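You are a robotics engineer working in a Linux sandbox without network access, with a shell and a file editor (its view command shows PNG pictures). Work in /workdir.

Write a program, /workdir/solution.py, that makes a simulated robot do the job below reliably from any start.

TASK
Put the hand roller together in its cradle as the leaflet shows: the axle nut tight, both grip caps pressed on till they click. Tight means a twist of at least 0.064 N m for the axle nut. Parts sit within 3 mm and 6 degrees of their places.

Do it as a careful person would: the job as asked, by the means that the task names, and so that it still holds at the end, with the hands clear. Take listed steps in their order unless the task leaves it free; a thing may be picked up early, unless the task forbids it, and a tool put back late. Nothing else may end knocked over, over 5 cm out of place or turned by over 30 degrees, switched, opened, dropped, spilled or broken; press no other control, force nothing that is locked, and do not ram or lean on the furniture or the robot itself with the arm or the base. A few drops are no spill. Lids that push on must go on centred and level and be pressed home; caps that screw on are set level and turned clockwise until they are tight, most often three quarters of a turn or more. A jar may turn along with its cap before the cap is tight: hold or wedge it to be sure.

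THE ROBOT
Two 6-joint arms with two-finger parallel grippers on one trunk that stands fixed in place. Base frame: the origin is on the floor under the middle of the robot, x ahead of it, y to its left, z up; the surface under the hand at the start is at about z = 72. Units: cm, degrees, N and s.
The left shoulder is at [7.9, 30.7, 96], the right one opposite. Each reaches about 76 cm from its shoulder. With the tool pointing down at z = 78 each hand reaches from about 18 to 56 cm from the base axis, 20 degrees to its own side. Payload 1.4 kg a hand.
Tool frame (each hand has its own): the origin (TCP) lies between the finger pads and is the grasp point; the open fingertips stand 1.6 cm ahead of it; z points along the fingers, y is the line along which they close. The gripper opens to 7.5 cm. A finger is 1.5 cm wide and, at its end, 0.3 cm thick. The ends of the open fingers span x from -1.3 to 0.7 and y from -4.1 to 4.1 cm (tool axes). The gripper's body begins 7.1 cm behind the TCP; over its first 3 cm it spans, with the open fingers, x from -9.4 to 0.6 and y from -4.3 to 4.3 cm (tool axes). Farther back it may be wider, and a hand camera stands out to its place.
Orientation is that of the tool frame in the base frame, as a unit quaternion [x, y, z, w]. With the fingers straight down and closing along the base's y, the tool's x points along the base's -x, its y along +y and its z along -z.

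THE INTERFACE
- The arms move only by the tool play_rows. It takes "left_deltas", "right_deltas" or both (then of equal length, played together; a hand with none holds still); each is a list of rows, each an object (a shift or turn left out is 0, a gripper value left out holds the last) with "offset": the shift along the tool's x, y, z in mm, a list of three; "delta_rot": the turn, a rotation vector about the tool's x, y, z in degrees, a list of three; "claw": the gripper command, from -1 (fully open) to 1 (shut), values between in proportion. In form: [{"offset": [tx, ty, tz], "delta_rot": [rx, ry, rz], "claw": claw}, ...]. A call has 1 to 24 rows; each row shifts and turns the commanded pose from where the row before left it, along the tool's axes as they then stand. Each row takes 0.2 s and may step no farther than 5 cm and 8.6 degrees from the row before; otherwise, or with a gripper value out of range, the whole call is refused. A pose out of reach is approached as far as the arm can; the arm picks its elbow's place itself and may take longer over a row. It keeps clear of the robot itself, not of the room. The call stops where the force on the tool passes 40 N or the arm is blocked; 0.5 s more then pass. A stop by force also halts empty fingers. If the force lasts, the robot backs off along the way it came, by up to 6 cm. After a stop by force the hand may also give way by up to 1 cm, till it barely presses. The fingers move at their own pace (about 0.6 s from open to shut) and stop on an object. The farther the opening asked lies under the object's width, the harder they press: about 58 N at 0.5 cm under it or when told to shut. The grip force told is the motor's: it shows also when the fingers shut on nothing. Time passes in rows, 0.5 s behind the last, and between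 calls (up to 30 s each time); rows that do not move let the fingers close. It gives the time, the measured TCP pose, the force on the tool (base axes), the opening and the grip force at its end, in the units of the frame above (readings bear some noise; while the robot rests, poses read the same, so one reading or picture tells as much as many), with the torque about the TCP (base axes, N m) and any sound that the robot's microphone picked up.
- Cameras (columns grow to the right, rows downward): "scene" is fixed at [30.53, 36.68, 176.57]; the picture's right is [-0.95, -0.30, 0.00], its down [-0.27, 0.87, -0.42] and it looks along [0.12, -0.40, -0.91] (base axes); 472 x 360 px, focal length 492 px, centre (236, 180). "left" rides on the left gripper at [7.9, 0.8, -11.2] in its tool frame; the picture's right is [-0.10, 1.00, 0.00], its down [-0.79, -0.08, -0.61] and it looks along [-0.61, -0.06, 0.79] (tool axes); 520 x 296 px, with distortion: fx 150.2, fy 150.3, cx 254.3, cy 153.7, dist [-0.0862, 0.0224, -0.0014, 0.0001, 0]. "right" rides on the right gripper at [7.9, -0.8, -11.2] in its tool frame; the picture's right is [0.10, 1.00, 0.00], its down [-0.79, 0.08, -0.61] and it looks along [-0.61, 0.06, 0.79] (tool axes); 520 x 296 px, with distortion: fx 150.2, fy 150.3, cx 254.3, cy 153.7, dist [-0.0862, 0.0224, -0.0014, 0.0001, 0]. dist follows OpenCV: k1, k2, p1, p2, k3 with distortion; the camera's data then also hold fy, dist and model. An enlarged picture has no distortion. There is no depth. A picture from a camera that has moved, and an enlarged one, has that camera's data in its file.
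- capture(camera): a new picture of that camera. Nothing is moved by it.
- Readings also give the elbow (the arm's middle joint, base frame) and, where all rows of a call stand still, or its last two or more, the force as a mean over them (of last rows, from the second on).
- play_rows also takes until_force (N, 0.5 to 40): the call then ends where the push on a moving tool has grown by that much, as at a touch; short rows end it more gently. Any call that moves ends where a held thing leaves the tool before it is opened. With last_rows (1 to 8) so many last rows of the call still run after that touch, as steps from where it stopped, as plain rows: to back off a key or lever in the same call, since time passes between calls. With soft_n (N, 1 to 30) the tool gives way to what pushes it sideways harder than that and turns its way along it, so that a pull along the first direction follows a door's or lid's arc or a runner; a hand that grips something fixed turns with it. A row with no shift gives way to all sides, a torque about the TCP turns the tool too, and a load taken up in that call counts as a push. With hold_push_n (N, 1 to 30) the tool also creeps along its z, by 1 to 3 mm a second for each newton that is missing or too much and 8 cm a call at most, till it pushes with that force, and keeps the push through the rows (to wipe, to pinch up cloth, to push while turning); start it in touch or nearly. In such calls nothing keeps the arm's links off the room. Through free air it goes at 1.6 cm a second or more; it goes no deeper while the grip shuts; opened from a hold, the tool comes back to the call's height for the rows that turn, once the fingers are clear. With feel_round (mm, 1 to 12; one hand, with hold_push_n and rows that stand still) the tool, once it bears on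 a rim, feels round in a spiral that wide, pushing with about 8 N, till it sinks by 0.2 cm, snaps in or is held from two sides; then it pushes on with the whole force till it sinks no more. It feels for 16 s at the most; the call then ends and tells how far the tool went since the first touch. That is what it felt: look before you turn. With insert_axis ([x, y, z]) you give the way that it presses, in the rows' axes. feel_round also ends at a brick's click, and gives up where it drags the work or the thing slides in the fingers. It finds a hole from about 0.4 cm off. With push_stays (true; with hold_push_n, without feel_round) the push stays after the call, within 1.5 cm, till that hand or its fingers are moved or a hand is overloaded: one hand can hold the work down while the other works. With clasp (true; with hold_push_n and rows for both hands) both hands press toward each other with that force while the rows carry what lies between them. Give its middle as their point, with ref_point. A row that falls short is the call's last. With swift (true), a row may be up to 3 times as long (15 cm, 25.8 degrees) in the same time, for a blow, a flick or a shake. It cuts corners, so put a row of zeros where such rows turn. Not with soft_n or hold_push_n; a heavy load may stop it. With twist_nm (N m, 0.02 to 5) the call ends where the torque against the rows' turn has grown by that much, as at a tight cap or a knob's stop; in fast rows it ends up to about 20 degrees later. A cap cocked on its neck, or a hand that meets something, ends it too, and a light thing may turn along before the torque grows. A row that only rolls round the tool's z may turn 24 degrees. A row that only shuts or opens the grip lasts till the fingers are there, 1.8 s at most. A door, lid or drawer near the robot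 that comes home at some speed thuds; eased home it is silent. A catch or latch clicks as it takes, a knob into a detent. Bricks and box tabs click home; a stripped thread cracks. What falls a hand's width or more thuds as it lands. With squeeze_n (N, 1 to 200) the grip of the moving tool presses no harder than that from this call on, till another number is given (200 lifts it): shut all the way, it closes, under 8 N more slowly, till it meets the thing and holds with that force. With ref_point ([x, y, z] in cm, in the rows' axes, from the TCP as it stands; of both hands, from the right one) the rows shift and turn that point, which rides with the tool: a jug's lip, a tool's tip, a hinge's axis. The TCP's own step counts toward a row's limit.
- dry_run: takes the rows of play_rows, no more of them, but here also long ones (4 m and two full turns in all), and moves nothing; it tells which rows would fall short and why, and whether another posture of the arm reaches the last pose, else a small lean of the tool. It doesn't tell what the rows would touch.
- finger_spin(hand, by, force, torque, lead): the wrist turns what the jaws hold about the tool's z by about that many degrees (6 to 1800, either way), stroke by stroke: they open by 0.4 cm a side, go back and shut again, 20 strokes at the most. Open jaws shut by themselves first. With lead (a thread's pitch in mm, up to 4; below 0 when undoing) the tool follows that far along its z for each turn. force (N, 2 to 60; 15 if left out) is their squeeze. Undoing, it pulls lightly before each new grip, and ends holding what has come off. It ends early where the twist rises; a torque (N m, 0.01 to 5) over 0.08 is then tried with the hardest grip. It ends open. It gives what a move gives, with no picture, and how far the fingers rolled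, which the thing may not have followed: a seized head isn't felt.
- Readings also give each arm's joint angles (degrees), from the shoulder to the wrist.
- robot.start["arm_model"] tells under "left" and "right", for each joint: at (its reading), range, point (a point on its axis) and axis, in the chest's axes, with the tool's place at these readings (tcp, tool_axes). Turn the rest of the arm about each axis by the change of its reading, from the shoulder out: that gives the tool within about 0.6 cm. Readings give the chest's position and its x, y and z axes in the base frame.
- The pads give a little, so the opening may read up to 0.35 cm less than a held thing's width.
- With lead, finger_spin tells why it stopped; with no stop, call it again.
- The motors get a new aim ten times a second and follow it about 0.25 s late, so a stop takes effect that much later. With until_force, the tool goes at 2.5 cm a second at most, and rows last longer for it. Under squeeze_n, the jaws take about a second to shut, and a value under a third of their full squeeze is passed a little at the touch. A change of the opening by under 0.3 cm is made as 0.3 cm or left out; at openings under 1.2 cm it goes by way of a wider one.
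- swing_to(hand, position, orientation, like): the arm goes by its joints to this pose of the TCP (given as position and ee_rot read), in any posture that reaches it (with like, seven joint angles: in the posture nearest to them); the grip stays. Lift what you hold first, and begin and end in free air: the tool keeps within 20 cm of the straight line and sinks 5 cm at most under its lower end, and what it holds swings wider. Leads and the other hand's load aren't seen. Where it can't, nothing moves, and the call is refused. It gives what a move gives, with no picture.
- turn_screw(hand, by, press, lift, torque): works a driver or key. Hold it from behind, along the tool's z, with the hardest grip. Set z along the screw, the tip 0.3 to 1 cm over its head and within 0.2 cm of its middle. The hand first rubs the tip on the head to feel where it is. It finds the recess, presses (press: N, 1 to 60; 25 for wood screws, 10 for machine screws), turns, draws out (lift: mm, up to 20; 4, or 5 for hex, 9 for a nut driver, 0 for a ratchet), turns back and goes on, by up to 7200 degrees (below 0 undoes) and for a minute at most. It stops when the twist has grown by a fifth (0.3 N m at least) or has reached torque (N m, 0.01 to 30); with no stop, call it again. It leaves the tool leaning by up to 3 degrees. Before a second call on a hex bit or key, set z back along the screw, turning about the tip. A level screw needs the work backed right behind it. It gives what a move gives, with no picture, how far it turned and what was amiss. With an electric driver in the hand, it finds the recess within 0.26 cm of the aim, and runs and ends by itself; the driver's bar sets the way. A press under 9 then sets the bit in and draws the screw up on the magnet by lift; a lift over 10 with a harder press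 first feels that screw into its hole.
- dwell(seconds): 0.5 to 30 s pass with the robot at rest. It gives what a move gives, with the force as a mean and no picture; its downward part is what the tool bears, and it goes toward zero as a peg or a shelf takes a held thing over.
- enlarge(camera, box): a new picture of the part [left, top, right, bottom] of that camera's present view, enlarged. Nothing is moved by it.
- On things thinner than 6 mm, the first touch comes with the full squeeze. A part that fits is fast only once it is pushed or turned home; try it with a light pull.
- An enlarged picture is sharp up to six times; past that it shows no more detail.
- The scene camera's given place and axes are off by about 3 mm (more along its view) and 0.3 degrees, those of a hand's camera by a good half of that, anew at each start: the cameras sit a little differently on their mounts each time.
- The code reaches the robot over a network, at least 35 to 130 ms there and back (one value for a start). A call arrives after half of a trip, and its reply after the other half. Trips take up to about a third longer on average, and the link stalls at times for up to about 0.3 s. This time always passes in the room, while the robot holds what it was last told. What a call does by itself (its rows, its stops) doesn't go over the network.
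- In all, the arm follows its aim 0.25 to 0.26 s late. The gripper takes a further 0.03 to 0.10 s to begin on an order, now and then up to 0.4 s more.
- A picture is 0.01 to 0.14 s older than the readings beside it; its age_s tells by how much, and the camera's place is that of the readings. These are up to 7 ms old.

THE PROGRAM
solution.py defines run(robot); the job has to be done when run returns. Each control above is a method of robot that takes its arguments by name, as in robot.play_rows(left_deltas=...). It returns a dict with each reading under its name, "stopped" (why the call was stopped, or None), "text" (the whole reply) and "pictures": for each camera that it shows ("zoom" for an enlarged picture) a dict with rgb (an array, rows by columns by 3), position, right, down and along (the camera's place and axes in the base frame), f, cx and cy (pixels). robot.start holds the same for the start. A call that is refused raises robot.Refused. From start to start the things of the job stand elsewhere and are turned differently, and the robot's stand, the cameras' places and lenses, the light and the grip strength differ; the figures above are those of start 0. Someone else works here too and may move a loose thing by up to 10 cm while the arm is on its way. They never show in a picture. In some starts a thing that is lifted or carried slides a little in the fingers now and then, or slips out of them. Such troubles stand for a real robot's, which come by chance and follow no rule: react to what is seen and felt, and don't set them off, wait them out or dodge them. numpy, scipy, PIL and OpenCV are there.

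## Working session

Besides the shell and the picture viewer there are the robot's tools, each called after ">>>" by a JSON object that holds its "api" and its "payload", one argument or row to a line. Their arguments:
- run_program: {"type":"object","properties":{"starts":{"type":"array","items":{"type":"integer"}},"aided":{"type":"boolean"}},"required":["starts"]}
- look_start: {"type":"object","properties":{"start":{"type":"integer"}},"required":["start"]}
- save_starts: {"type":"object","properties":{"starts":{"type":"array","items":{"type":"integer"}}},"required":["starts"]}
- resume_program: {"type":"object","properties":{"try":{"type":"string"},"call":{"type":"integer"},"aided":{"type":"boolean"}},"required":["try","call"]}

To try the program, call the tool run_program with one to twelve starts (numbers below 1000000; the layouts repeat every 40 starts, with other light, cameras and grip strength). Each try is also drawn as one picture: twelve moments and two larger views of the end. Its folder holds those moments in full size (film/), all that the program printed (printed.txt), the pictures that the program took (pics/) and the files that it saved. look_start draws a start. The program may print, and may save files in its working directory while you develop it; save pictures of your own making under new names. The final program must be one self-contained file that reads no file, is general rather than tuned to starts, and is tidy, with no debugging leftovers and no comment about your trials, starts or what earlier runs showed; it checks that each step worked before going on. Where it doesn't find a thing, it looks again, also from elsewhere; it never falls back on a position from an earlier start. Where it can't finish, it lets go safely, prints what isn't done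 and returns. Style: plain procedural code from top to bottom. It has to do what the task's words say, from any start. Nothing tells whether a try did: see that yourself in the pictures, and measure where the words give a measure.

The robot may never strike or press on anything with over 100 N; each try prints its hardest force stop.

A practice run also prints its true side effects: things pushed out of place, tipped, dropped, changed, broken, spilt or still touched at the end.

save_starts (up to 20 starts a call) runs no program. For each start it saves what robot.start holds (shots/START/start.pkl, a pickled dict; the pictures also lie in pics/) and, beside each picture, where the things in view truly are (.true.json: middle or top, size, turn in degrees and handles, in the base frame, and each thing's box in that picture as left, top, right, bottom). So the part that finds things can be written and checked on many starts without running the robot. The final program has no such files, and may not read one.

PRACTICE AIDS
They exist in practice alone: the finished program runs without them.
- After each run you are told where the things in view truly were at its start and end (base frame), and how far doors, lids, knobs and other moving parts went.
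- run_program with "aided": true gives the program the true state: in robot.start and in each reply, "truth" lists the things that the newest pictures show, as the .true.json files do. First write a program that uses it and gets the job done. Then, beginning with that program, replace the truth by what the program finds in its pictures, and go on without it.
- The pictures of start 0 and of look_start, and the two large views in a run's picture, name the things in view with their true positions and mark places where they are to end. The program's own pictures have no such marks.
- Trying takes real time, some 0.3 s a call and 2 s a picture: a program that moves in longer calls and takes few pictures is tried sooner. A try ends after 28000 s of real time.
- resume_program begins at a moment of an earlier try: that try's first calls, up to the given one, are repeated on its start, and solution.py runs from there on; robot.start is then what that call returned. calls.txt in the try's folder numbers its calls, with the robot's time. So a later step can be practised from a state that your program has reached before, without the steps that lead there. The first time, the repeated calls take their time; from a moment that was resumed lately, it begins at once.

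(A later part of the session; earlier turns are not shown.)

```bash
cd /workdir; cat src/f_plan.py src/e_move.py
```

```text
# ---------------------------------------------------------------- grasps
# A grasp is a pose of the tool in the part's frame.  Each kind of part has its
# grasps, their widths and likings, the turns that leave the part unchanged, and
# its entries: at what roll and how much higher than usual it may be let go over
# its seat where the arm's reach is short, with the liking for that.

FINGER_ROOM = 1.3


def about(point, R):
    return pose(point - R @ point, R)


def round_grasps(kind, width, low, high, reversible):
    """Pinches across a cylinder, at every pitch, that take in its near end."""
    grasps, long = [], high - low > 3
    for pitch in np.arange(-180, 180, 7.5):
        R = facing(0, pitch)
        sense = 1 if R[2, 2] < 1e-6 else -1
        pad = np.array([0.4 * np.sin(np.radians(pitch)) * abs(R[2, 2]) * sense, 0, 0.8 if long else 1.25])
        ahead = -(sense * (np.array([(-0.65, 0, 1.6), (0.55, 0, 1.6)]) - pad) @ R[2]).min()
        depth = (2.0 if long else high - low - 0.22) - ahead
        level = high - depth if sense > 0 else low + depth
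        if abs(R[2, 2]) < 0.5 and not long:
            level = (low + high) / 2
        grasps.append((pose(level * UP - R @ pad, R), width, -0.02 * min(abs(pitch), 180 - abs(pitch))))
    turns = [pose(R=turn("z", a)) for a in range(0, 360, 10)]
    return grasp_set(grasps, turns + [T @ about(SHAPES[kind]["middle"], turn("x", 180)) for T in turns if reversible])


def bar_grasps(width, places, edge, leans):
    """Pinches across a bar; one that leans about the bar's edge holds by friction alone and is a late choice."""
    return [(pose(place - R @ [-0.1, 0, 0.9], R), width, liking - 0.02 * abs(pitch) - (2 + 0.05 * lean ** 2) * (lean != 0))
            for place, liking in places for azimuth in (0, 180) for pitch in np.arange(-30, 53, 7.5) for lean in leans
            for R in [rot(unit(edge) * np.radians(lean)) @ facing(azimuth, pitch)]]


def flat_grasps(middle, thickness, sides, azimuths):
    """Pinches on a bar's top and bottom: taken from above when it lies on its side, they reach farthest at its seat."""
    return [(pose(middle - R @ [-0.1, 0, 0.9] - [0, 0.3 * side, 0], R), thickness, -0.03 * abs(pitch))
            for side in sides for azimuth in azimuths for pitch in np.arange(-30, 31, 7.5)
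            for R in [turn("x", 90 * side) @ facing(azimuth, pitch)]]


def grasp_set(grasps, turns, entries=()):
    poses, widths, likings = map(np.array, zip(*grasps))
    return dict(poses=poses, widths=widths, likings=likings, turns=np.array(turns), entries=[(0, 0, 0), *entries])


SLOPE = (2.1, 0, -CRANK)
GRASPS = dict(
    bush=round_grasps("bush", 3.0, 0, 0.7, False), core=round_grasps("core", 2.5, 0, 7, True),
    sleeve=round_grasps("sleeve", 3.8, 0, 7, True), nut=round_grasps("nut", 2.2, 0, 1, True),
    cap=round_grasps("cap", 1.4, 0, 1, False),
    grip=grasp_set(bar_grasps(2.6, [((x, 0, 1.35), -0.3 * abs(x)) for x in (0, -1.5, 1.5, -3, 3)], (1, 0, 0), [0])
                   + flat_grasps(np.array([0, 0, 1.1]), 2.2, [1], [0]),
                   [about(SHAPES["grip"]["middle"], R) for R in [np.eye(3)] + [turn(axis, 180) for axis in "xyz"]],
                   [(0, 1.9, -0.5)] + [(roll, 2.4, -1 - 0.7 * abs(roll)) for roll in (0, -5, 5, -9, 9, -13, 13, -17, 17, -21, 21)]),
    arm=grasp_set(bar_grasps(1.8, [((4.2, 0, 1.3), 0), ((3.8, 0, 1.95), -0.3), ((3.3, 0, 2.7), -1)], SLOPE, (0, -8, 8, -13, 13, -18, 18))
                  + flat_grasps(np.array([11.2, 0, PLATE / 2]), PLATE, (1, -1), (0, 180)),
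                  [np.eye(4)], [(0, 1.0, -0.5)]))


# ---------------------------------------------------------------- planning a carry
# Worths are at most zero: they count the want of room in the arm and dislike of the grasp.

AMPLE_ROOM, RELAY_COST = 3.5, 3.0
PALM_HULL = PALM_POINTS[ConvexHull(PALM_POINTS).vertices]


def worth_of(room):
    return np.where(room > 0, np.minimum(room - AMPLE_ROOM, 0) + 5 * np.minimum(room - 1.2, 0), -np.inf)


def rate_grasp(hand, kind, k, places, lift):
    """The worth of a grasp at each of these poses of the part; minus infinity where it cannot be."""
    poses = places @ GRASPS[kind]["poses"][k]
    room = np.minimum(room_at(hand, poses), room_at(hand, pose(lift * UP) @ poses))
    floor = np.minimum((places[..., 2, :3] @ SHAPES[kind]["corners"].T).min(-1) + places[..., 2, 3], 0)
    hull = np.r_[hand_points(GRASPS[kind]["widths"][k] + FINGER_ROOM)[:-len(PALM_POINTS)], PALM_HULL]
    for normal, limit in ((UP, floor), (LEAFLET[:3], -LEAFLET[3])):
        lowest = (normal @ poses[..., :3, :3] @ hull.T).min(-1)
        room[lowest + poses[..., :3, 3] @ normal < limit + 0.14] = 0
    return worth_of(room) - world["failures"].count((hand, kind, k))


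def usable(hand, T, width, lift, points):
    """Whether the tool can come straight down to a pose."""
    heights = np.arange(0, lift + 0.01, lift / 4)
    return (all(hand_gap(shifted(T, z * UP), width, points) > 0.12 + 0.1 * min(z, 3) for z in heights)
            and all(room_left(hand, read_of(hand, shifted(T, z * UP))) > 0.15 for z in (0, lift)))


def best_usable(hand, poses, worths, width, lift, points):
    """The pose with the most room for both the arm and the hand, and its worth."""
    found = [(-np.inf, -np.inf, 0)]
    for k in np.argsort(-worths)[:24]:
        if worths[k] + 2 > max(found)[0] and usable(hand, poses[k], width, lift, points):
            q = joints_for(hand, poses[k])[0]
            gap = min(gap_to(hand_solids(width), poses[k], points, [0, 0, -9.5], np.array([10, 6, 11.5])), 1)
            found.append((worths[k] + 2 * gap - 0.4 * np.abs(q[4:]).sum(), worths[k] + gap - 1, k))
    _, worth, k = max(found)
    return poses[k], worth


def plan_carry(name, ends, lift, bonus=0.0):
    """The best way to take a part to one of these poses with a single grasp."""
    kind, points, options = things[name]["kind"], obstacles(name), []
    grasps = GRASPS[kind]
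    starts = things[name]["T"] @ grasps["turns"]
    for hand in HANDS:
        for k, liking in enumerate(grasps["likings"]):
            picks = 0.5 * rate_grasp(hand, kind, k, starts, 3.0)
            if np.isfinite(picks.max()):
                places = rate_grasp(hand, kind, k, ends, lift) + bonus
                options.append((picks.max() + places.max() + liking, hand, k, picks, places))
    best = dict(worth=-np.inf)
    for hope, hand, k, picks, places in sorted(options, key=lambda option: -option[0])[:80]:
        if hope <= best["worth"] + 0.3:
            break
        width, grasp = grasps["widths"][k], grasps["poses"][k]
        place, place_worth = best_usable(hand, ends @ grasp, places, width + 0.8, lift, points)
        pick, pick_worth = best_usable(hand, starts @ grasp, picks, width + FINGER_ROOM, 3.0, points)
        worth = pick_worth + place_worth + grasps["likings"][k]
        if worth > best["worth"]:
            best = dict(hand=hand, worth=worth, width=width, grasp=grasp, key=(hand, kind, k),
                        start=pick @ inverse(grasp), end=place @ inverse(grasp))
    return best


def last_grasps(name, ends, lift, bonus):
    """The worths of the best grasps with which a part can be put in one of these poses."""
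    kind, points, worths = things[name]["kind"], obstacles(name), {}
    grasps = GRASPS[kind]
    rated = [(rate_grasp(hand, kind, k, ends, lift) + bonus + liking, hand, k)
             for hand in HANDS for k, liking in enumerate(grasps["likings"])]
    for places, hand, k in sorted(rated, key=lambda entry: -entry[0].max()):
        if places.max() <= max([-np.inf, *worths.values()]) - 4:
            break
        worths[hand, k] = best_usable(hand, ends @ grasps["poses"][k], places, grasps["widths"][k] + 0.8, lift, points)[1]
    return worths


def tilt_between(kind, A, B):
    """By how much a part has to be tipped over to get from one pose to another."""
    return min(angle_between(up, B[2, :3]) for up in (A @ GRASPS[kind]["turns"])[:, 2, :3])


def depots(name, stances, leans):
    """Free poses on the mat for putting a part down, each with the leans at which it may be let go there."""
    kind, points, found = things[name]["kind"], obstacles(name), []
    spots = np.array([(x, y, 0.0) for x in (-12, -8, -4, 0) for y in range(-30, 31, 5)])
    free = np.minimum([np.linalg.norm((points - spot)[:, :2], axis=1).min() for spot in spots], 6 if SHAPES[kind]["round"] else 9)
    liking = free - 0.1 * np.linalg.norm(spots + world["origin"] - [42, 0, MAT_HEIGHT], axis=1)
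    for _ in range(5):
        spot = spots[liking.argmax()]
        liking[np.linalg.norm(spots - spot, axis=1) < 7] = -np.inf
        for stance in stances:
            drop = 0 if SHAPES[kind]["round"] else 0.02
            ways = np.array([shifted(resting(kind, turn("x", lean) @ stance[:3, :3]), drop * abs(lean) * UP) for lean in leans])
            for yaw in range(0, 360, 30 if SHAPES[kind]["round"] else 15):
                poses = pose(spot, turn("z", yaw)) @ ways
                on_mat = np.all(np.abs(carry(poses[0], SHAPES[kind]["corners"])[:, :2]) < MAT_HALF)
                found += [poses] if on_mat and part_gap(kind, poses[0], points) > 1.8 else []
    if not found:
        raise Trouble("there is no room to put the %s down" % name)
    return np.array(found)[:, :, None] @ GRASPS[kind]["turns"]


def plan_relay(name, end, at_end):
    """The first carry of the best way to a pose on which the part is put down, or tipped over, between grasps."""
    kind = things[name]["kind"]
    likings, tipping = GRASPS[kind]["likings"], kind == "arm" or tilt_between(kind, things[name]["T"], end) > 45
    leans = np.array([0, 15, -15, 24, -24, 30, -30][:1 if not tipping else 3 if kind in ("core", "sleeve") else 7])
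    places = depots(name, [T for T in STANCES[kind] if tipping or tilt_between(kind, T, end) < 45], leans)
    pairs = [(hand, k) for hand in HANDS for k in range(len(likings)) if (hand, k) in at_end or tipping and likings[k] > -3]
    at_depot = np.array([rate_grasp(hand, kind, k, places, 3.0).max(-1) for hand, k in pairs])
    holding, costs = np.array([at_end.get(pair, -np.inf) for pair in pairs]), RELAY_COST + np.abs(leans) / 8
    for _ in range(3):
        onward = (0.5 * at_depot[:, :, 0] + holding[:, None]).max(0)[:, None] - costs
        holding = np.maximum(holding, (at_depot + onward).max((1, 2)) + likings[[k for _, k in pairs]])
    return plan_carry(name, places.reshape(-1, 4, 4), 3.0, np.repeat(onward.ravel(), places.shape[2]))


def plan_way(name, end, lift):
    """The next carry on a part's way to a pose, and whether it is the last."""
    grasps = GRASPS[things[name]["kind"]]
    ends = np.concatenate([end @ pose(height * UP, turn("x", roll)) @ grasps["turns"] for roll, height, _ in grasps["entries"]])
    bonus = np.repeat([liking for *_, liking in grasps["entries"]], len(grasps["turns"]))
    direct, relay = plan_carry(name, ends, lift, bonus), dict(worth=-np.inf)
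    at_end = last_grasps(name, ends, lift, bonus) if direct["worth"] < -RELAY_COST - 1 else {}
    if at_end and direct["worth"] < max(at_end.values()) - RELAY_COST - 1:
        relay = plan_relay(name, end, at_end)
    if max(direct["worth"], relay["worth"]) == -np.inf:
        raise Trouble("the %s cannot be brought to its place" % name)
    return (relay, False) if relay["worth"] > direct["worth"] + 1 else (direct, True)
# ---------------------------------------------------------------- keeping clear of things

BODY_MIDDLE, BODY_HALF = np.array([0.0, 0.0, 82.2]), np.array([16.9, 43.7, 4.6])
LEAFLET = np.array([-1.0, 0.0, 0.35, 18.5])
ABOVE_LOOSE_THINGS = 8.5


def obstacles(*but):
    return np.concatenate([carry(t["T"], SHAPES[t["kind"]]["skin"]) for name, t in things.items() if name not in but])


def above_ground(points):
    return np.minimum(points[:, 2] - TABLE, np.maximum(points[:, 2], (np.abs(points[:, :2]) - MAT_HALF).max(1))).min()


def free_space(points):
    """How far a set of points stays from the table, the mat, the robot's body and the leaflet."""
    body = (np.abs(points + world["origin"] - BODY_MIDDLE) - BODY_HALF).max(-1)
    return min(above_ground(points), body.min(), (points @ LEAFLET[:3]).min() + LEAFLET[3])


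def gap_to(solids, T, points, middle, half):
    local = carry(inverse(T), points)
    local = local[(np.abs(local - middle) < half + 3).all(1)]
    return distance_to(solids, local).min() if len(local) else 3.0


def part_gap(kind, T, points):
    shape = SHAPES[kind]
    return gap_to(shape["solids"], T, points, shape["middle"], np.ptp(shape["corners"], axis=0) / 2)


def hand_gap(T, width, points):
    return min(free_space(carry(T, hand_points(width))),
               gap_to(hand_solids(width), T, points, [0, 0, -9.5], np.array([10, 6, 11.5])))


def body_points(hand):
    """The hand and its load, in the tool's frame."""
    arm = arms[hand]
    load = [carry(arm["hold"], SHAPES[things[arm["held"]]["kind"]]["corners"])] if arm["held"] else []
    return np.concatenate([hand_points(arm["width"])] + load)


def clearance(hand, T, points):
    arm = arms[hand]
    gap = min(hand_gap(T, arm["width"], points), free_space(carry(T, body_points(hand))))
    return min(gap, part_gap(things[arm["held"]]["kind"], T @ arm["hold"], points)) if arm["held"] else gap


# ---------------------------------------------------------------- ways through free air

def raised(hand, T, height):
    """The nearest pose in reach at which hand and load are above a height."""
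    rise = max(height - carry(T, body_points(hand))[:, 2].min(), 0)
    return within_limits(hand, joints_for(hand, shifted(T, rise * UP))[0])


def detours(hand, start, goal):
    if np.linalg.norm((goal - start)[:2, 3]) < 9:
        yield []
    for height in ABOVE_LOOSE_THINGS + np.array([0.5, 2.5, 4.5, 7, 10, 14]):
        ends = [raised(hand, T, height) for T in (start, goal)]
        yield ends
        yield [ends[0], raised(hand, within_limits(hand, np.mean([joints_for(hand, T)[0] for T in ends], 0)), height + 2), ends[1]]
    yield []
    for _ in range(150):
        ends = [shifted(T, world["dice"].uniform([-4, -5, 0], [8, 5, 14])) for T in (start, goal)]
        yield [within_limits(hand, joints_for(hand, T)[0] + world["dice"].normal(0, 0.1, 6)) for T in ends]


def route(hand, goal):
    """A way to a pose that keeps clear of everything known, as readings."""
    points, start, goal = obstacles(arms[hand]["held"]), arms[hand]["read"], read_of(hand, goal)
    ends = [(T, clearance(hand, true_of(hand, T), points) - 0.25) for T in (start, goal)]

    def is_clear(T):
        margin = min([1.5] + [gap + 0.15 * np.linalg.norm((T - end)[:3, 3]) for end, gap in ends])
        return clearance(hand, true_of(hand, T), points) > margin

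    for via in detours(hand, start, goal):
        stops, path = [start, *via, goal], []
        for A, B in zip(stops, stops[1:]):
            leg = sweep(hand, A, B)
            if not all(map(is_clear, leg)):
                break
            path += leg + leg[-1:]
        else:
            return path
    raise Trouble("no free way for the %s hand" % hand)


def travel(hand, goal):
    for other in HANDS:
        if other != hand:
            park(other)
    arms[hand]["parked"] = False
    follow(hand, route(hand, goal))


def follow(hand, path):
    reply = play(hand, path)
    if reply["stopped"] or np.linalg.norm((arms[hand]["read"] - path[-1])[:3, 3]) > 3:
        raise Trouble("the %s hand did not get there (%s)" % (hand, reply["stopped"]))


def park(hand):
    if not arms[hand]["parked"]:
        side = 1 if hand == "left" else -1
        follow(hand, route(hand, pose(np.array([29, 41 * side, 97]) - world["origin"], facing(15 * side))))
        arms[hand]["parked"] = True


# ---------------------------------------------------------------- short, exact moves

def glide(hand, goal, step=0.8, **options):
    """Straight to a pose."""
    return play(hand, line(arms[hand]["read"], read_of(hand, goal), step, 4), **options)


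def misses(hand, goal, points):
    """How far points of the tool lie from their places, sideways and in height."""
    miss = carry(goal, points) - carry(tool(hand), points)
    return np.linalg.norm(miss[:, :2], axis=1).max(), np.abs(miss[:, 2]).max()


def nudge(hand, goal, points, gain=0.6, down=0.0):
    """Takes back most of what the soft joints left of the way to a pose, and sinks a little."""
    now = tool(hand)
    pivot = carry(now, points).mean(0)
    return glide(hand, shifted(twisted(now, gain * twist_between(now, goal, pivot), pivot), -down * UP))


def settle(hand, goal, points=np.zeros((1, 3)), sideways=0.06, height=0.1, tries=14):
    for _ in range(tries):
        if np.all(np.array(misses(hand, goal, points)) < (sideways, height)):
            return True
        nudge(hand, goal, points)
    return False


def rise(hand, by):
    goal = shifted(tool(hand), by * UP)
    goal = true_of(hand, within_limits(hand, joints_for(hand, read_of(hand, goal))[0])) if room_left(hand, read_of(hand, goal)) < 0 else goal
    for _ in range(3):
        glide(hand, goal)
        if goal[2, 3] - tool(hand)[2, 3] < 0.5:
            break


def open_to(hand, width):
    play(hand, [arms[hand]["read"]] * 3, claw=1 - 2 * min(width, 7.5) / 7.5, squeeze_n=200)


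def shut(hand, squeeze):
    play(hand, [arms[hand]["read"]] * 6, claw=1, squeeze_n=squeeze)
```

```bash
cd /workdir; cat src/g_look.py src/g_search.py
```

```text
# ---------------------------------------------------------------- looking at things

GAZE = 20.0


def middle_of(name):
    return carry(things[name]["T"], SHAPES[things[name]["kind"]]["middle"])


def others_than(*names):
    return [(t["kind"], t["T"]) for name, t in things.items() if name not in names]


def close_up(hand, points):
    """An enlarged picture that just takes in the points."""
    arm = arms[hand]
    lens = dict(T=tool(hand) @ arm["mount"], f=arm["lens"][0], centre=arm["lens"][1])
    pixels = project(lens, points)
    zoom = np.clip(np.min(arm["size"] / (np.ptp(pixels, axis=0) + 14)), 1.3, 6)
    return snap(hand, zoom, lens["T"][:3, 3] + 15 * rays(lens, (pixels.min(0) + pixels.max(0)) / 2))


def corners_of(name):
    return carry(things[name]["T"], SHAPES[things[name]["kind"]]["corners"])


def viewpoints(hand, target, distance, points):
    """Tool poses from which the camera sees the points, with how good each is."""
    eye, cloud, options = arms[hand]["mount"][:3, 3], obstacles(), []
    ray = turn("y", -GAZE) @ UP
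    for azimuth in range(-165, 166, 15):
        for pitch in (-10, 0, 12, 25, 38):
            R = facing(azimuth, pitch)
            T = pose(target - R @ (eye + distance * ray), R)
            room = room_at(hand, T)
            if room > 0.8 and hand_gap(T, 7.5, cloud) > 2:
                hidden = hidden_by(hand_solids(7.5)[:5], T, points, carry(T, eye), 0.5)
                for kind, place in others_than():
                    hidden |= hidden_by(SHAPES[kind]["solids"], place, points, carry(T, eye), -0.1)
                roll = abs(joints_for(hand, T)[0][5])
                options.append((min(room, 2) - 10 * hidden.mean() - 0.04 * abs(pitch - 18) - 0.5 * roll, azimuth, T))
    return options


def two_views(*subjects, distance=21):
    """A wide picture and a close one of each set of points, from each of two sides."""
    points = np.concatenate([s[np.linspace(0, len(s) - 1, 16).astype(int)] for s in subjects])
    target, pairs = (points.min(0) + points.max(0)) / 2, []
    for hand in HANDS:
        options = viewpoints(hand, target, distance, points)
        pairs += [(a[0] + b[0] + 0.12 * min(b[1] - a[1], 75) + 3 * (not arms[hand]["parked"]), hand, a[2], b[2])
                  for a in options for b in options if 0 < b[1] - a[1] <= 90]
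    if not pairs:
        raise Trouble("no place to look from")
    _, hand, *poses = max(pairs, key=lambda pair: pair[0])
    views = []
    for T in sorted(poses, key=lambda T: angle_between(T[:3, 0], tool(hand)[:3, 0])):
        travel(hand, T)
        if arms[hand]["width"] < 7:
            open_to(hand, 7.5)
        views += [look(hand, 1.6, target)] + [close_up(hand, subject) for subject in subjects]
    return views


def refit(name, views, shift, degrees, reach=0.2, axes=None):
    """Pose of a thing from pictures, the share of its edges found, and the covariance."""
    kind, T = things[name]["kind"], things[name]["T"]
    spread = spread_of(shift, degrees, np.eye(3) if axes is None else axes)
    if SHAPES[kind]["round"]:
        level = np.eye(6) - np.outer(np.r_[0, 0, 0, T[:3, 2]], np.r_[0, 0, 0, T[:3, 2]]) * 0.999
        spread = level @ spread @ level
    squash = np.eye(4)
    for arm in arms.values():
        if arm["held"] == name and kind == "sleeve":
            squash[1, 1] = min((arm["width"] - 0.03) / 3.76, 1)
    T, share, cov = fit_shape(views, SHAPES[kind], T @ squash, spread, others_than(name, "fixtures"), reach)
    return T @ inverse(squash), share, cov


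# ---------------------------------------------------------------- finding the mat

CRADLED = pose([5.5, 6.0, 0.0], turn("z", -90))


def sight_from(hand, place, pitch):
    """A wide picture, its camera's pose by the mat's grid and outline, and where that puts the mat."""
    goal = within_limits(hand, joints_for(hand, read_of(hand, pose(place, facing(0, pitch))))[0])
    follow(hand, sweep(hand, arms[hand]["read"], goal) + [goal])
    if not arms[hand]["calibrated"]:
        open_to(hand, 4.5)
        arms[hand]["calibrated"] = calibrate_mount(hand)
        open_to(hand, 7.5)
    view = snap(hand, 1.25, carry(tool(hand), [0, 0, 12.0]))
    rough = grid_search(view, 8.8)
    if rough is None:
        return None
    middle = np.r_[mat_middle(view, rough), 0]
    fit = grid_fit(view, shifted(rough, -middle), spread_of(1.0, 2.0))
    dbg_keep(view, 'sight')
    middle = middle - twist_between(view["T"], rough, view["tool"][:3, 3])[:3] * [1, 1, 0]
    return fit and dict(view=view, fit=fit, middle=middle, read=arms[hand]["read"])


def first_sights(hand):
    """Looks for the mat, then from over its own end of it, until two sights agree."""
    side, sights = 1 if hand == "left" else -1, []
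    arms[hand]["parked"] = False
    for x, y, height in ((38, 22, 20), (42, 14, 17), (34, 26, 17), (46, 24, 19), (40, 30, 15), (36, 18, 22)):
        place = np.array([x, y * side, height], float)
        if sights:
            place = np.minimum(sights[-1]["middle"] + [x - 52, (y + 14) * side, 16], [44, 99, 16])
        sight = sight_from(hand, place, 10 if sights else 0)
        dbg('sight', hand, place, sight and sight["middle"])
        for earlier in sights if sight else []:
            if np.linalg.norm(sight["middle"] - earlier["middle"]) < 1.3:
                return earlier, sight
        sights += [sight] if sight else []
    raise Trouble("the mat cannot be seen")


def find_mat():
    things.update(frame=dict(kind="frame", T=CRADLED), fixtures=dict(kind="fixtures", T=np.eye(4)))
    sights = first_sights("left") + first_sights("right")
    middle = np.mean([sight["middle"] for sight in sights], 0)
    world["origin"] = world["origin"] + middle
    for sight in sights:
        hand = sight["view"]["hand"]
        fade_rest(hand, 20)
        arms[hand]["read"] = shifted(sight["read"], -middle)
        learn_from(dict(hand=hand, tool=tool(hand), T=tool(hand) @ arms[hand]["mount"]), sight["fit"])
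    dbg('boot', world["origin"])


def overview(shift):
    """Pictures from high above spots all over the mat, shifted along it, the nearer hand taking each."""
    views = []
    spots = [(x, y + shift) for k, y in enumerate(range(35, -36, -14)) for x in ((3, -14), (-14, 3))[k % 2]]
    for hand in sorted(HANDS, key=lambda hand: arms[hand]["parked"]):
        for x, y in spots:
            if (y + world["origin"][1] > 0) != (hand == "left"):
                continue
            target, options = np.array([x, y, 0.0]), []
            for pitch in range(-12, 40, 6):
                for azimuth in range(-45, 46, 15):
                    for distance in (28, 32):
                        R = facing(azimuth, pitch)
                        T = pose(target - R @ (arms[hand]["mount"][:3, 3] + distance * turn("y", -12) @ UP), R)
                        points = carry(T, hand_points(7.5))
                        if room_at(hand, T) > 1.5 and points[:, 2].min() > 12 and free_space(points) > 2:
                            options.append((abs(pitch + 3) + 0.2 * abs(azimuth) + distance, len(options), T))
            if options:
                travel(hand, min(options)[2])
                views.append(look(hand, 2.1, target))
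                dbg_keep(views[-1], 'survey')
    return views
# ---------------------------------------------------------------- finding the parts
# The pictures' edges are laid on level planes, where the outline of each kind of part is
# sought in each stance and direction.  The best matches are then fitted and compared.

CELL, LEVEL, WAYS = 0.2, 0.25, 12
FIELD_CORNER, FIELD_SIZE = np.array([-33.0, -55.0]), (305, 550)
BUSHES = ("lower bush", "upper bush")
TINTS = dict(sleeve=((-1.1, 1.05, -0.1), (0.45, 0.3, 0.15)), core=((-0.2, 0.25, 0.05), (0.5, 0.35, 0.2)),
             grip=((-0.45, 0.8, 0.28), (0.4, 0.17, 0.14)), arm=((-0.1, 0.42, 0.03), (0.8, 0.17, 0.17)),
             bush=((0.35, 0.4, 0.0), (0.4, 0.15, 0.14)), nut=((-0.35, 0.62, 0.65), (0.55, 0.25, 0.27)),
             cap=((-0.85, 0.38, 0.0), (0.45, 0.2, 0.15)))


def edge_layers(view, known):
    """The picture's unexplained edges as they fall on the mat's plane round the camera, a layer for each direction."""
    eye = view["T"][:3, 3]
    pixels = project(view, np.dstack([*np.mgrid[-260:260, -260:260] * 0.1, np.zeros((520, 520))]) + eye * [1, 1, 0])
    fingers = [(finger + [0, view["width"] / 2, 0]) * [1, side, 1] for finger in FINGER for side in (1, -1)]
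    solids = [carry(view["tool"], finger) for finger in fingers] + [carry(T, s) for kind, T in known for s in SHAPES[kind]["pieces"]]
    free = np.ones(view["teal"].shape, np.uint8)
    for solid in solids:
        cv2.fillConvexPoly(free, cv2.convexHull(project(view, solid).astype(np.int32)), 0)
    shown = sample(cv2.erode(free, np.ones((7, 7), np.uint8), borderValue=0).astype(np.float32), pixels)
    gx, gy = np.gradient(sample(np.log(light_of(view) ** 0.45 + 0.1), pixels), axis=(0, 1))
    twice = np.sum(gy * gy - gx * gx, 2) - 2j * np.sum(gx * gy, 2)
    strength = np.clip((np.sqrt(np.abs(twice)) - 0.02) / 0.045, 0, 1) * shown * (1 - sample(view["inner"], pixels))
    lengthwise = np.maximum(-np.cos(np.angle(twice)), 0) ** 2
    long_lines = np.clip(3 * (strength * lengthwise).sum(1) / (shown.sum(1) + 100) - 0.6, 0, 1)
    strength *= 1 - cv2.dilate(long_lines[:, None], np.ones((3, 1), np.uint8)) * lengthwise
    turned = (np.angle(twice)[None] - 2 * np.pi * np.arange(WAYS)[:, None, None] / WAYS).astype(np.float32)
    return eye, shown, np.uint8(255 * strength * np.maximum(np.cos(turned), 0) ** 3)


def edge_field(layers, level, way):
    """How clearly the views agree on an edge at a height and in a direction, cell by cell."""
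    total, count = 0, 0.7
    for eye, shown, strengths in layers:
        scale = 10 * eye[2] / (eye[2] - level * LEVEL)
        x, y = (FIELD_CORNER - eye[:2]) * scale + 260
        M = np.array([[scale * CELL, 0, y], [0, scale * CELL, x]])
        seen, strength = (cv2.warpAffine(image, M, FIELD_SIZE[::-1], flags=cv2.INTER_LINEAR | cv2.WARP_INVERSE_MAP)
                          for image in (shown, strengths[way]))
        total, count = total + strength / np.float32(255), count + seen
    return total / count


def outline_matches(layers, fields, kind, T):
    """How well the outline of a part turned and raised as T matches, shifted to each cell."""
    points, tangents = own_edges(SHAPES[kind], carry(inverse(T), 100 * UP))
    points, tangents = carry(T, points), tangents @ T[:3, :3].T
    level = np.nonzero(np.abs(tangents[:, 2]) < 0.8)[0]
    level = level[::len(level) // 70 + 1]
    score = np.zeros((FIELD_SIZE[0] - 100, FIELD_SIZE[1] - 100), np.float32)
    for (x, y, z), tangent in zip(points[level], tangents[level]):
        key = (round(z / LEVEL), round(heading(tangent) * WAYS / 180) % WAYS)
        if key not in fields:
            fields[key] = edge_field(layers, *key)
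        i, j = 50 + round(x / CELL), 50 + round(y / CELL)
        score += fields[key][i:i + score.shape[0], j:j + score.shape[1]]
    return score / len(level)


def likely_poses(layers, fields, kind, stance, count):
    """The best matches for a kind of part in one stance."""
    upright = SHAPES[kind]["round"] and abs(stance[2, 2]) > 0.99
    length = np.ptp(SHAPES[kind]["corners"], axis=0).max()
    yaws = [0] if upright else np.arange(0, 360 if kind in ("arm", "bush", "cap") else 180, min(50 / length, 20))
    poses = [pose(z * UP, turn("z", yaw)) @ stance for yaw in yaws for z in (TABLE, 0) + (0.7, 1.4) * (kind == "arm")]
    best, which = 0, 0
    for k, T in enumerate(poses):
        score = outline_matches(layers, fields, kind, T)
        best, which = np.maximum(best, score), np.where(score > best, k, which)
    peaks = np.argwhere(best == cv2.dilate(best, np.ones((9, 9), np.uint8)))
    peaks = peaks[np.argsort(-best[tuple(peaks.T)])[:count]]
    return [shifted(poses[which[tuple(peak)]], np.r_[FIELD_CORNER + CELL * (peak + 50), 0]) for peak in peaks]


def tint_of(views, kind, T, known):
    """The colour of a part's upper side against the mat's: brightness, redness and yellowness, as logarithms."""
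    shape, colours = SHAPES[kind], []
    points = carry(T, shape["skin"] + 0.15 * unit(shape["middle"] - shape["skin"]))
    for view in views:
        seen = unhidden(view, points, known)
        if seen.sum() > 10 and view["inner"].sum() > 2000:
            mat = np.median(view["rgb"][view["inner"] > 0], 0)
            colours.append(np.log((sample(view["rgb"], project(view, points[seen])[None])[0] + 10.0) / (mat + 10)))
    red, green, blue = np.concatenate(colours).T if colours else np.zeros((3, 1))
    return np.median([green, red - green, green - blue], 1)


def support_gap(kind, T, known):
    """How far a part would hang in the air, or below zero, lie inside the mat or something else."""
    points = carry(T, np.r_[SHAPES[kind]["corners"], SHAPES[kind]["skin"]])
    return min([above_ground(points)] + [part_gap(other, place, points) for other, place in known])


def hole_on_top(views, T):
    """Whether the upper end of a standing cap shows its dark hole."""
    top = carry(T, [0, 0, 1.1 * (T[2, 2] > 0)])
    shades = [[np.median(sample(light_of(view), project(view, top + ring(radius, 0))[None])) for radius in (0.08, 0.5)] for view in views]
    return 2 * sum(inner < 0.35 * outer for inner, outer in shades) > len(shades)


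def weigh_up(views, kind, T, known):
    """A rough pose fitted to the pictures, and before it, how well edges, colour and support bear it out."""
    views = [view for view in views if in_picture(view, carry(T, SHAPES[kind]["corners"])).mean() > 0.3]
    for reach in (0.45, 0.25):
        T, share, _ = fit_shape(views, SHAPES[kind], T, spread_of(0.35, 8), known, reach)
    usual, play = TINTS[kind]
    middle = SHAPES[kind]["middle"]
    if any(other == kind and np.linalg.norm(carry(T, middle) - carry(place, middle)) < 1.1 for other, place in known):
        return 0.0, T
    strange = np.maximum(np.abs(tint_of(views, kind, T, known) - usual) / play - 1, 0).sum()
    if kind == "arm" and abs(T[2, 1]) > 0.95:
        strange = 0  # upright steel mirrors the mat
    if kind == "cap" and abs(T[2, 2]) > 0.8:
        strange += hole_on_top(views, T) == (T[2, 2] > 0)
    return share - 0.3 * strange - 0.6 * max(abs(support_gap(kind, T, known)) - 0.12, 0), T


def best_of(matches):
    return max(matches, key=lambda match: match[0])


def polish(views, kind, match, known, rounds):
    """Tries poses close to a match for as long as it is not convincing."""
    for _ in range(rounds):
        if match[0] > 0.85:
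            break
        sway = np.radians(12 if SHAPES[kind]["round"] else 5)
        T = twisted(match[1], world["dice"].normal(0, [0.15] * 3 + [sway] * 3), carry(match[1], SHAPES[kind]["middle"]))
        match = best_of([match, weigh_up(views, kind, T, known)])
    return match


def search(views, names):
    """Finds these parts anew in the pictures; those that are not seen are forgotten."""
    for name in names:
        things.pop(name, None)
    views = [view for view in views if view["fixed"]]
    layers, fields = [edge_layers(view, others_than()) for view in views], {}
    for name in sorted(names, key=lambda name: list(TINTS).index(STEPS[name]["kind"])) if views else []:
        kind, known, match = STEPS[name]["kind"], others_than(), (-1.0, np.eye(4))
        for stance in sorted(STANCES[kind], key=lambda T: tilt_between(kind, T, STEPS[name]["seat"]) > 45):
            if match[0] < 0.75:
                guesses = likely_poses(layers, fields, kind, stance, 6 if SHAPES[kind]["round"] else 3)
                found = best_of([weigh_up(views, kind, T, known) for T in guesses])
                match = best_of([match, polish(views, kind, found, known, 8 * (0.35 < found[0] < 0.75))])
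        dbg('search', name, match[0], show(match[1]))
        if match[0] > 0.55:
            things[name] = dict(kind=kind, T=match[1])
    if all(name in things and name in names for name in BUSHES) and things[BUSHES[0]]["T"][2, 2] < things[BUSHES[1]]["T"][2, 2]:
        things[BUSHES[0]], things[BUSHES[1]] = things[BUSHES[1]], things[BUSHES[0]]


def levelled(kind, T):
    """A pose made exact where the part plainly rests on the mat or the table in one of its stances."""
    for stance in STANCES[kind]:
        for turned in GRASPS[kind]["turns"]:
            up = (T @ turned)[:3, :3] @ stance[2, :3]
            if angle_between(up, UP) < (5 if SHAPES[kind]["round"] else 1.5):
                flat = twisted(T, np.r_[0, 0, 0, np.cross(up, UP)], carry(T, SHAPES[kind]["middle"]))
                gap = above_ground(carry(flat, SHAPES[kind]["corners"]))
                return shifted(flat, -gap * UP) if abs(gap) < 0.15 else T
    return T


def look_closely(name):
    """Takes a loose part's exact pose from two sides; where it is not there, gives the wide pictures taken."""
    kind, known, middle = things[name]["kind"], others_than(name), middle_of(name)
    views = two_views(middle + (corners_of(name) - middle) + 0.7 * unit(corners_of(name) - middle))
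    guesses, ground = [things[name]["T"]], middle * [1, 1, 0] - above_ground(middle[None] * [1, 1, 0]) * UP
    for stance in STANCES[kind] if kind in ("bush", "nut", "cap") else []:
        guesses += [pose(ground, turn("z", yaw)) @ stance for yaw in range(0, 360 if abs(stance[2, 2]) < 0.9 else 1, 30)]
    close = [view for view in views if "fixed" not in view]
    worth, T = polish(close, kind, best_of([weigh_up(close, kind, T, known) for T in guesses]), known, 16)
    dbg('closely', name, worth, show(T), '->', show(levelled(kind, T)))
    for view in close: dbg_keep(view, 'closely', name, T)
    if worth < 0.56:
        return [view for view in views if "fixed" in view]
    things[name]["T"] = levelled(kind, T)
    return None


def locate(name):
    """Finds a loose part: where it was, else near there, else anywhere, with views from ever new places."""
    for shift in (3, -3, 6, None):
        for _ in range(2):
            if name in things:
                views = look_closely(name)
                if views is None:
                    return
                search(views, [name])
        if shift is not None:
            search(overview(shift), [other for other in STEPS if other not in world["fitted"]])
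    raise Trouble("the %s is nowhere to be seen" % name)
```

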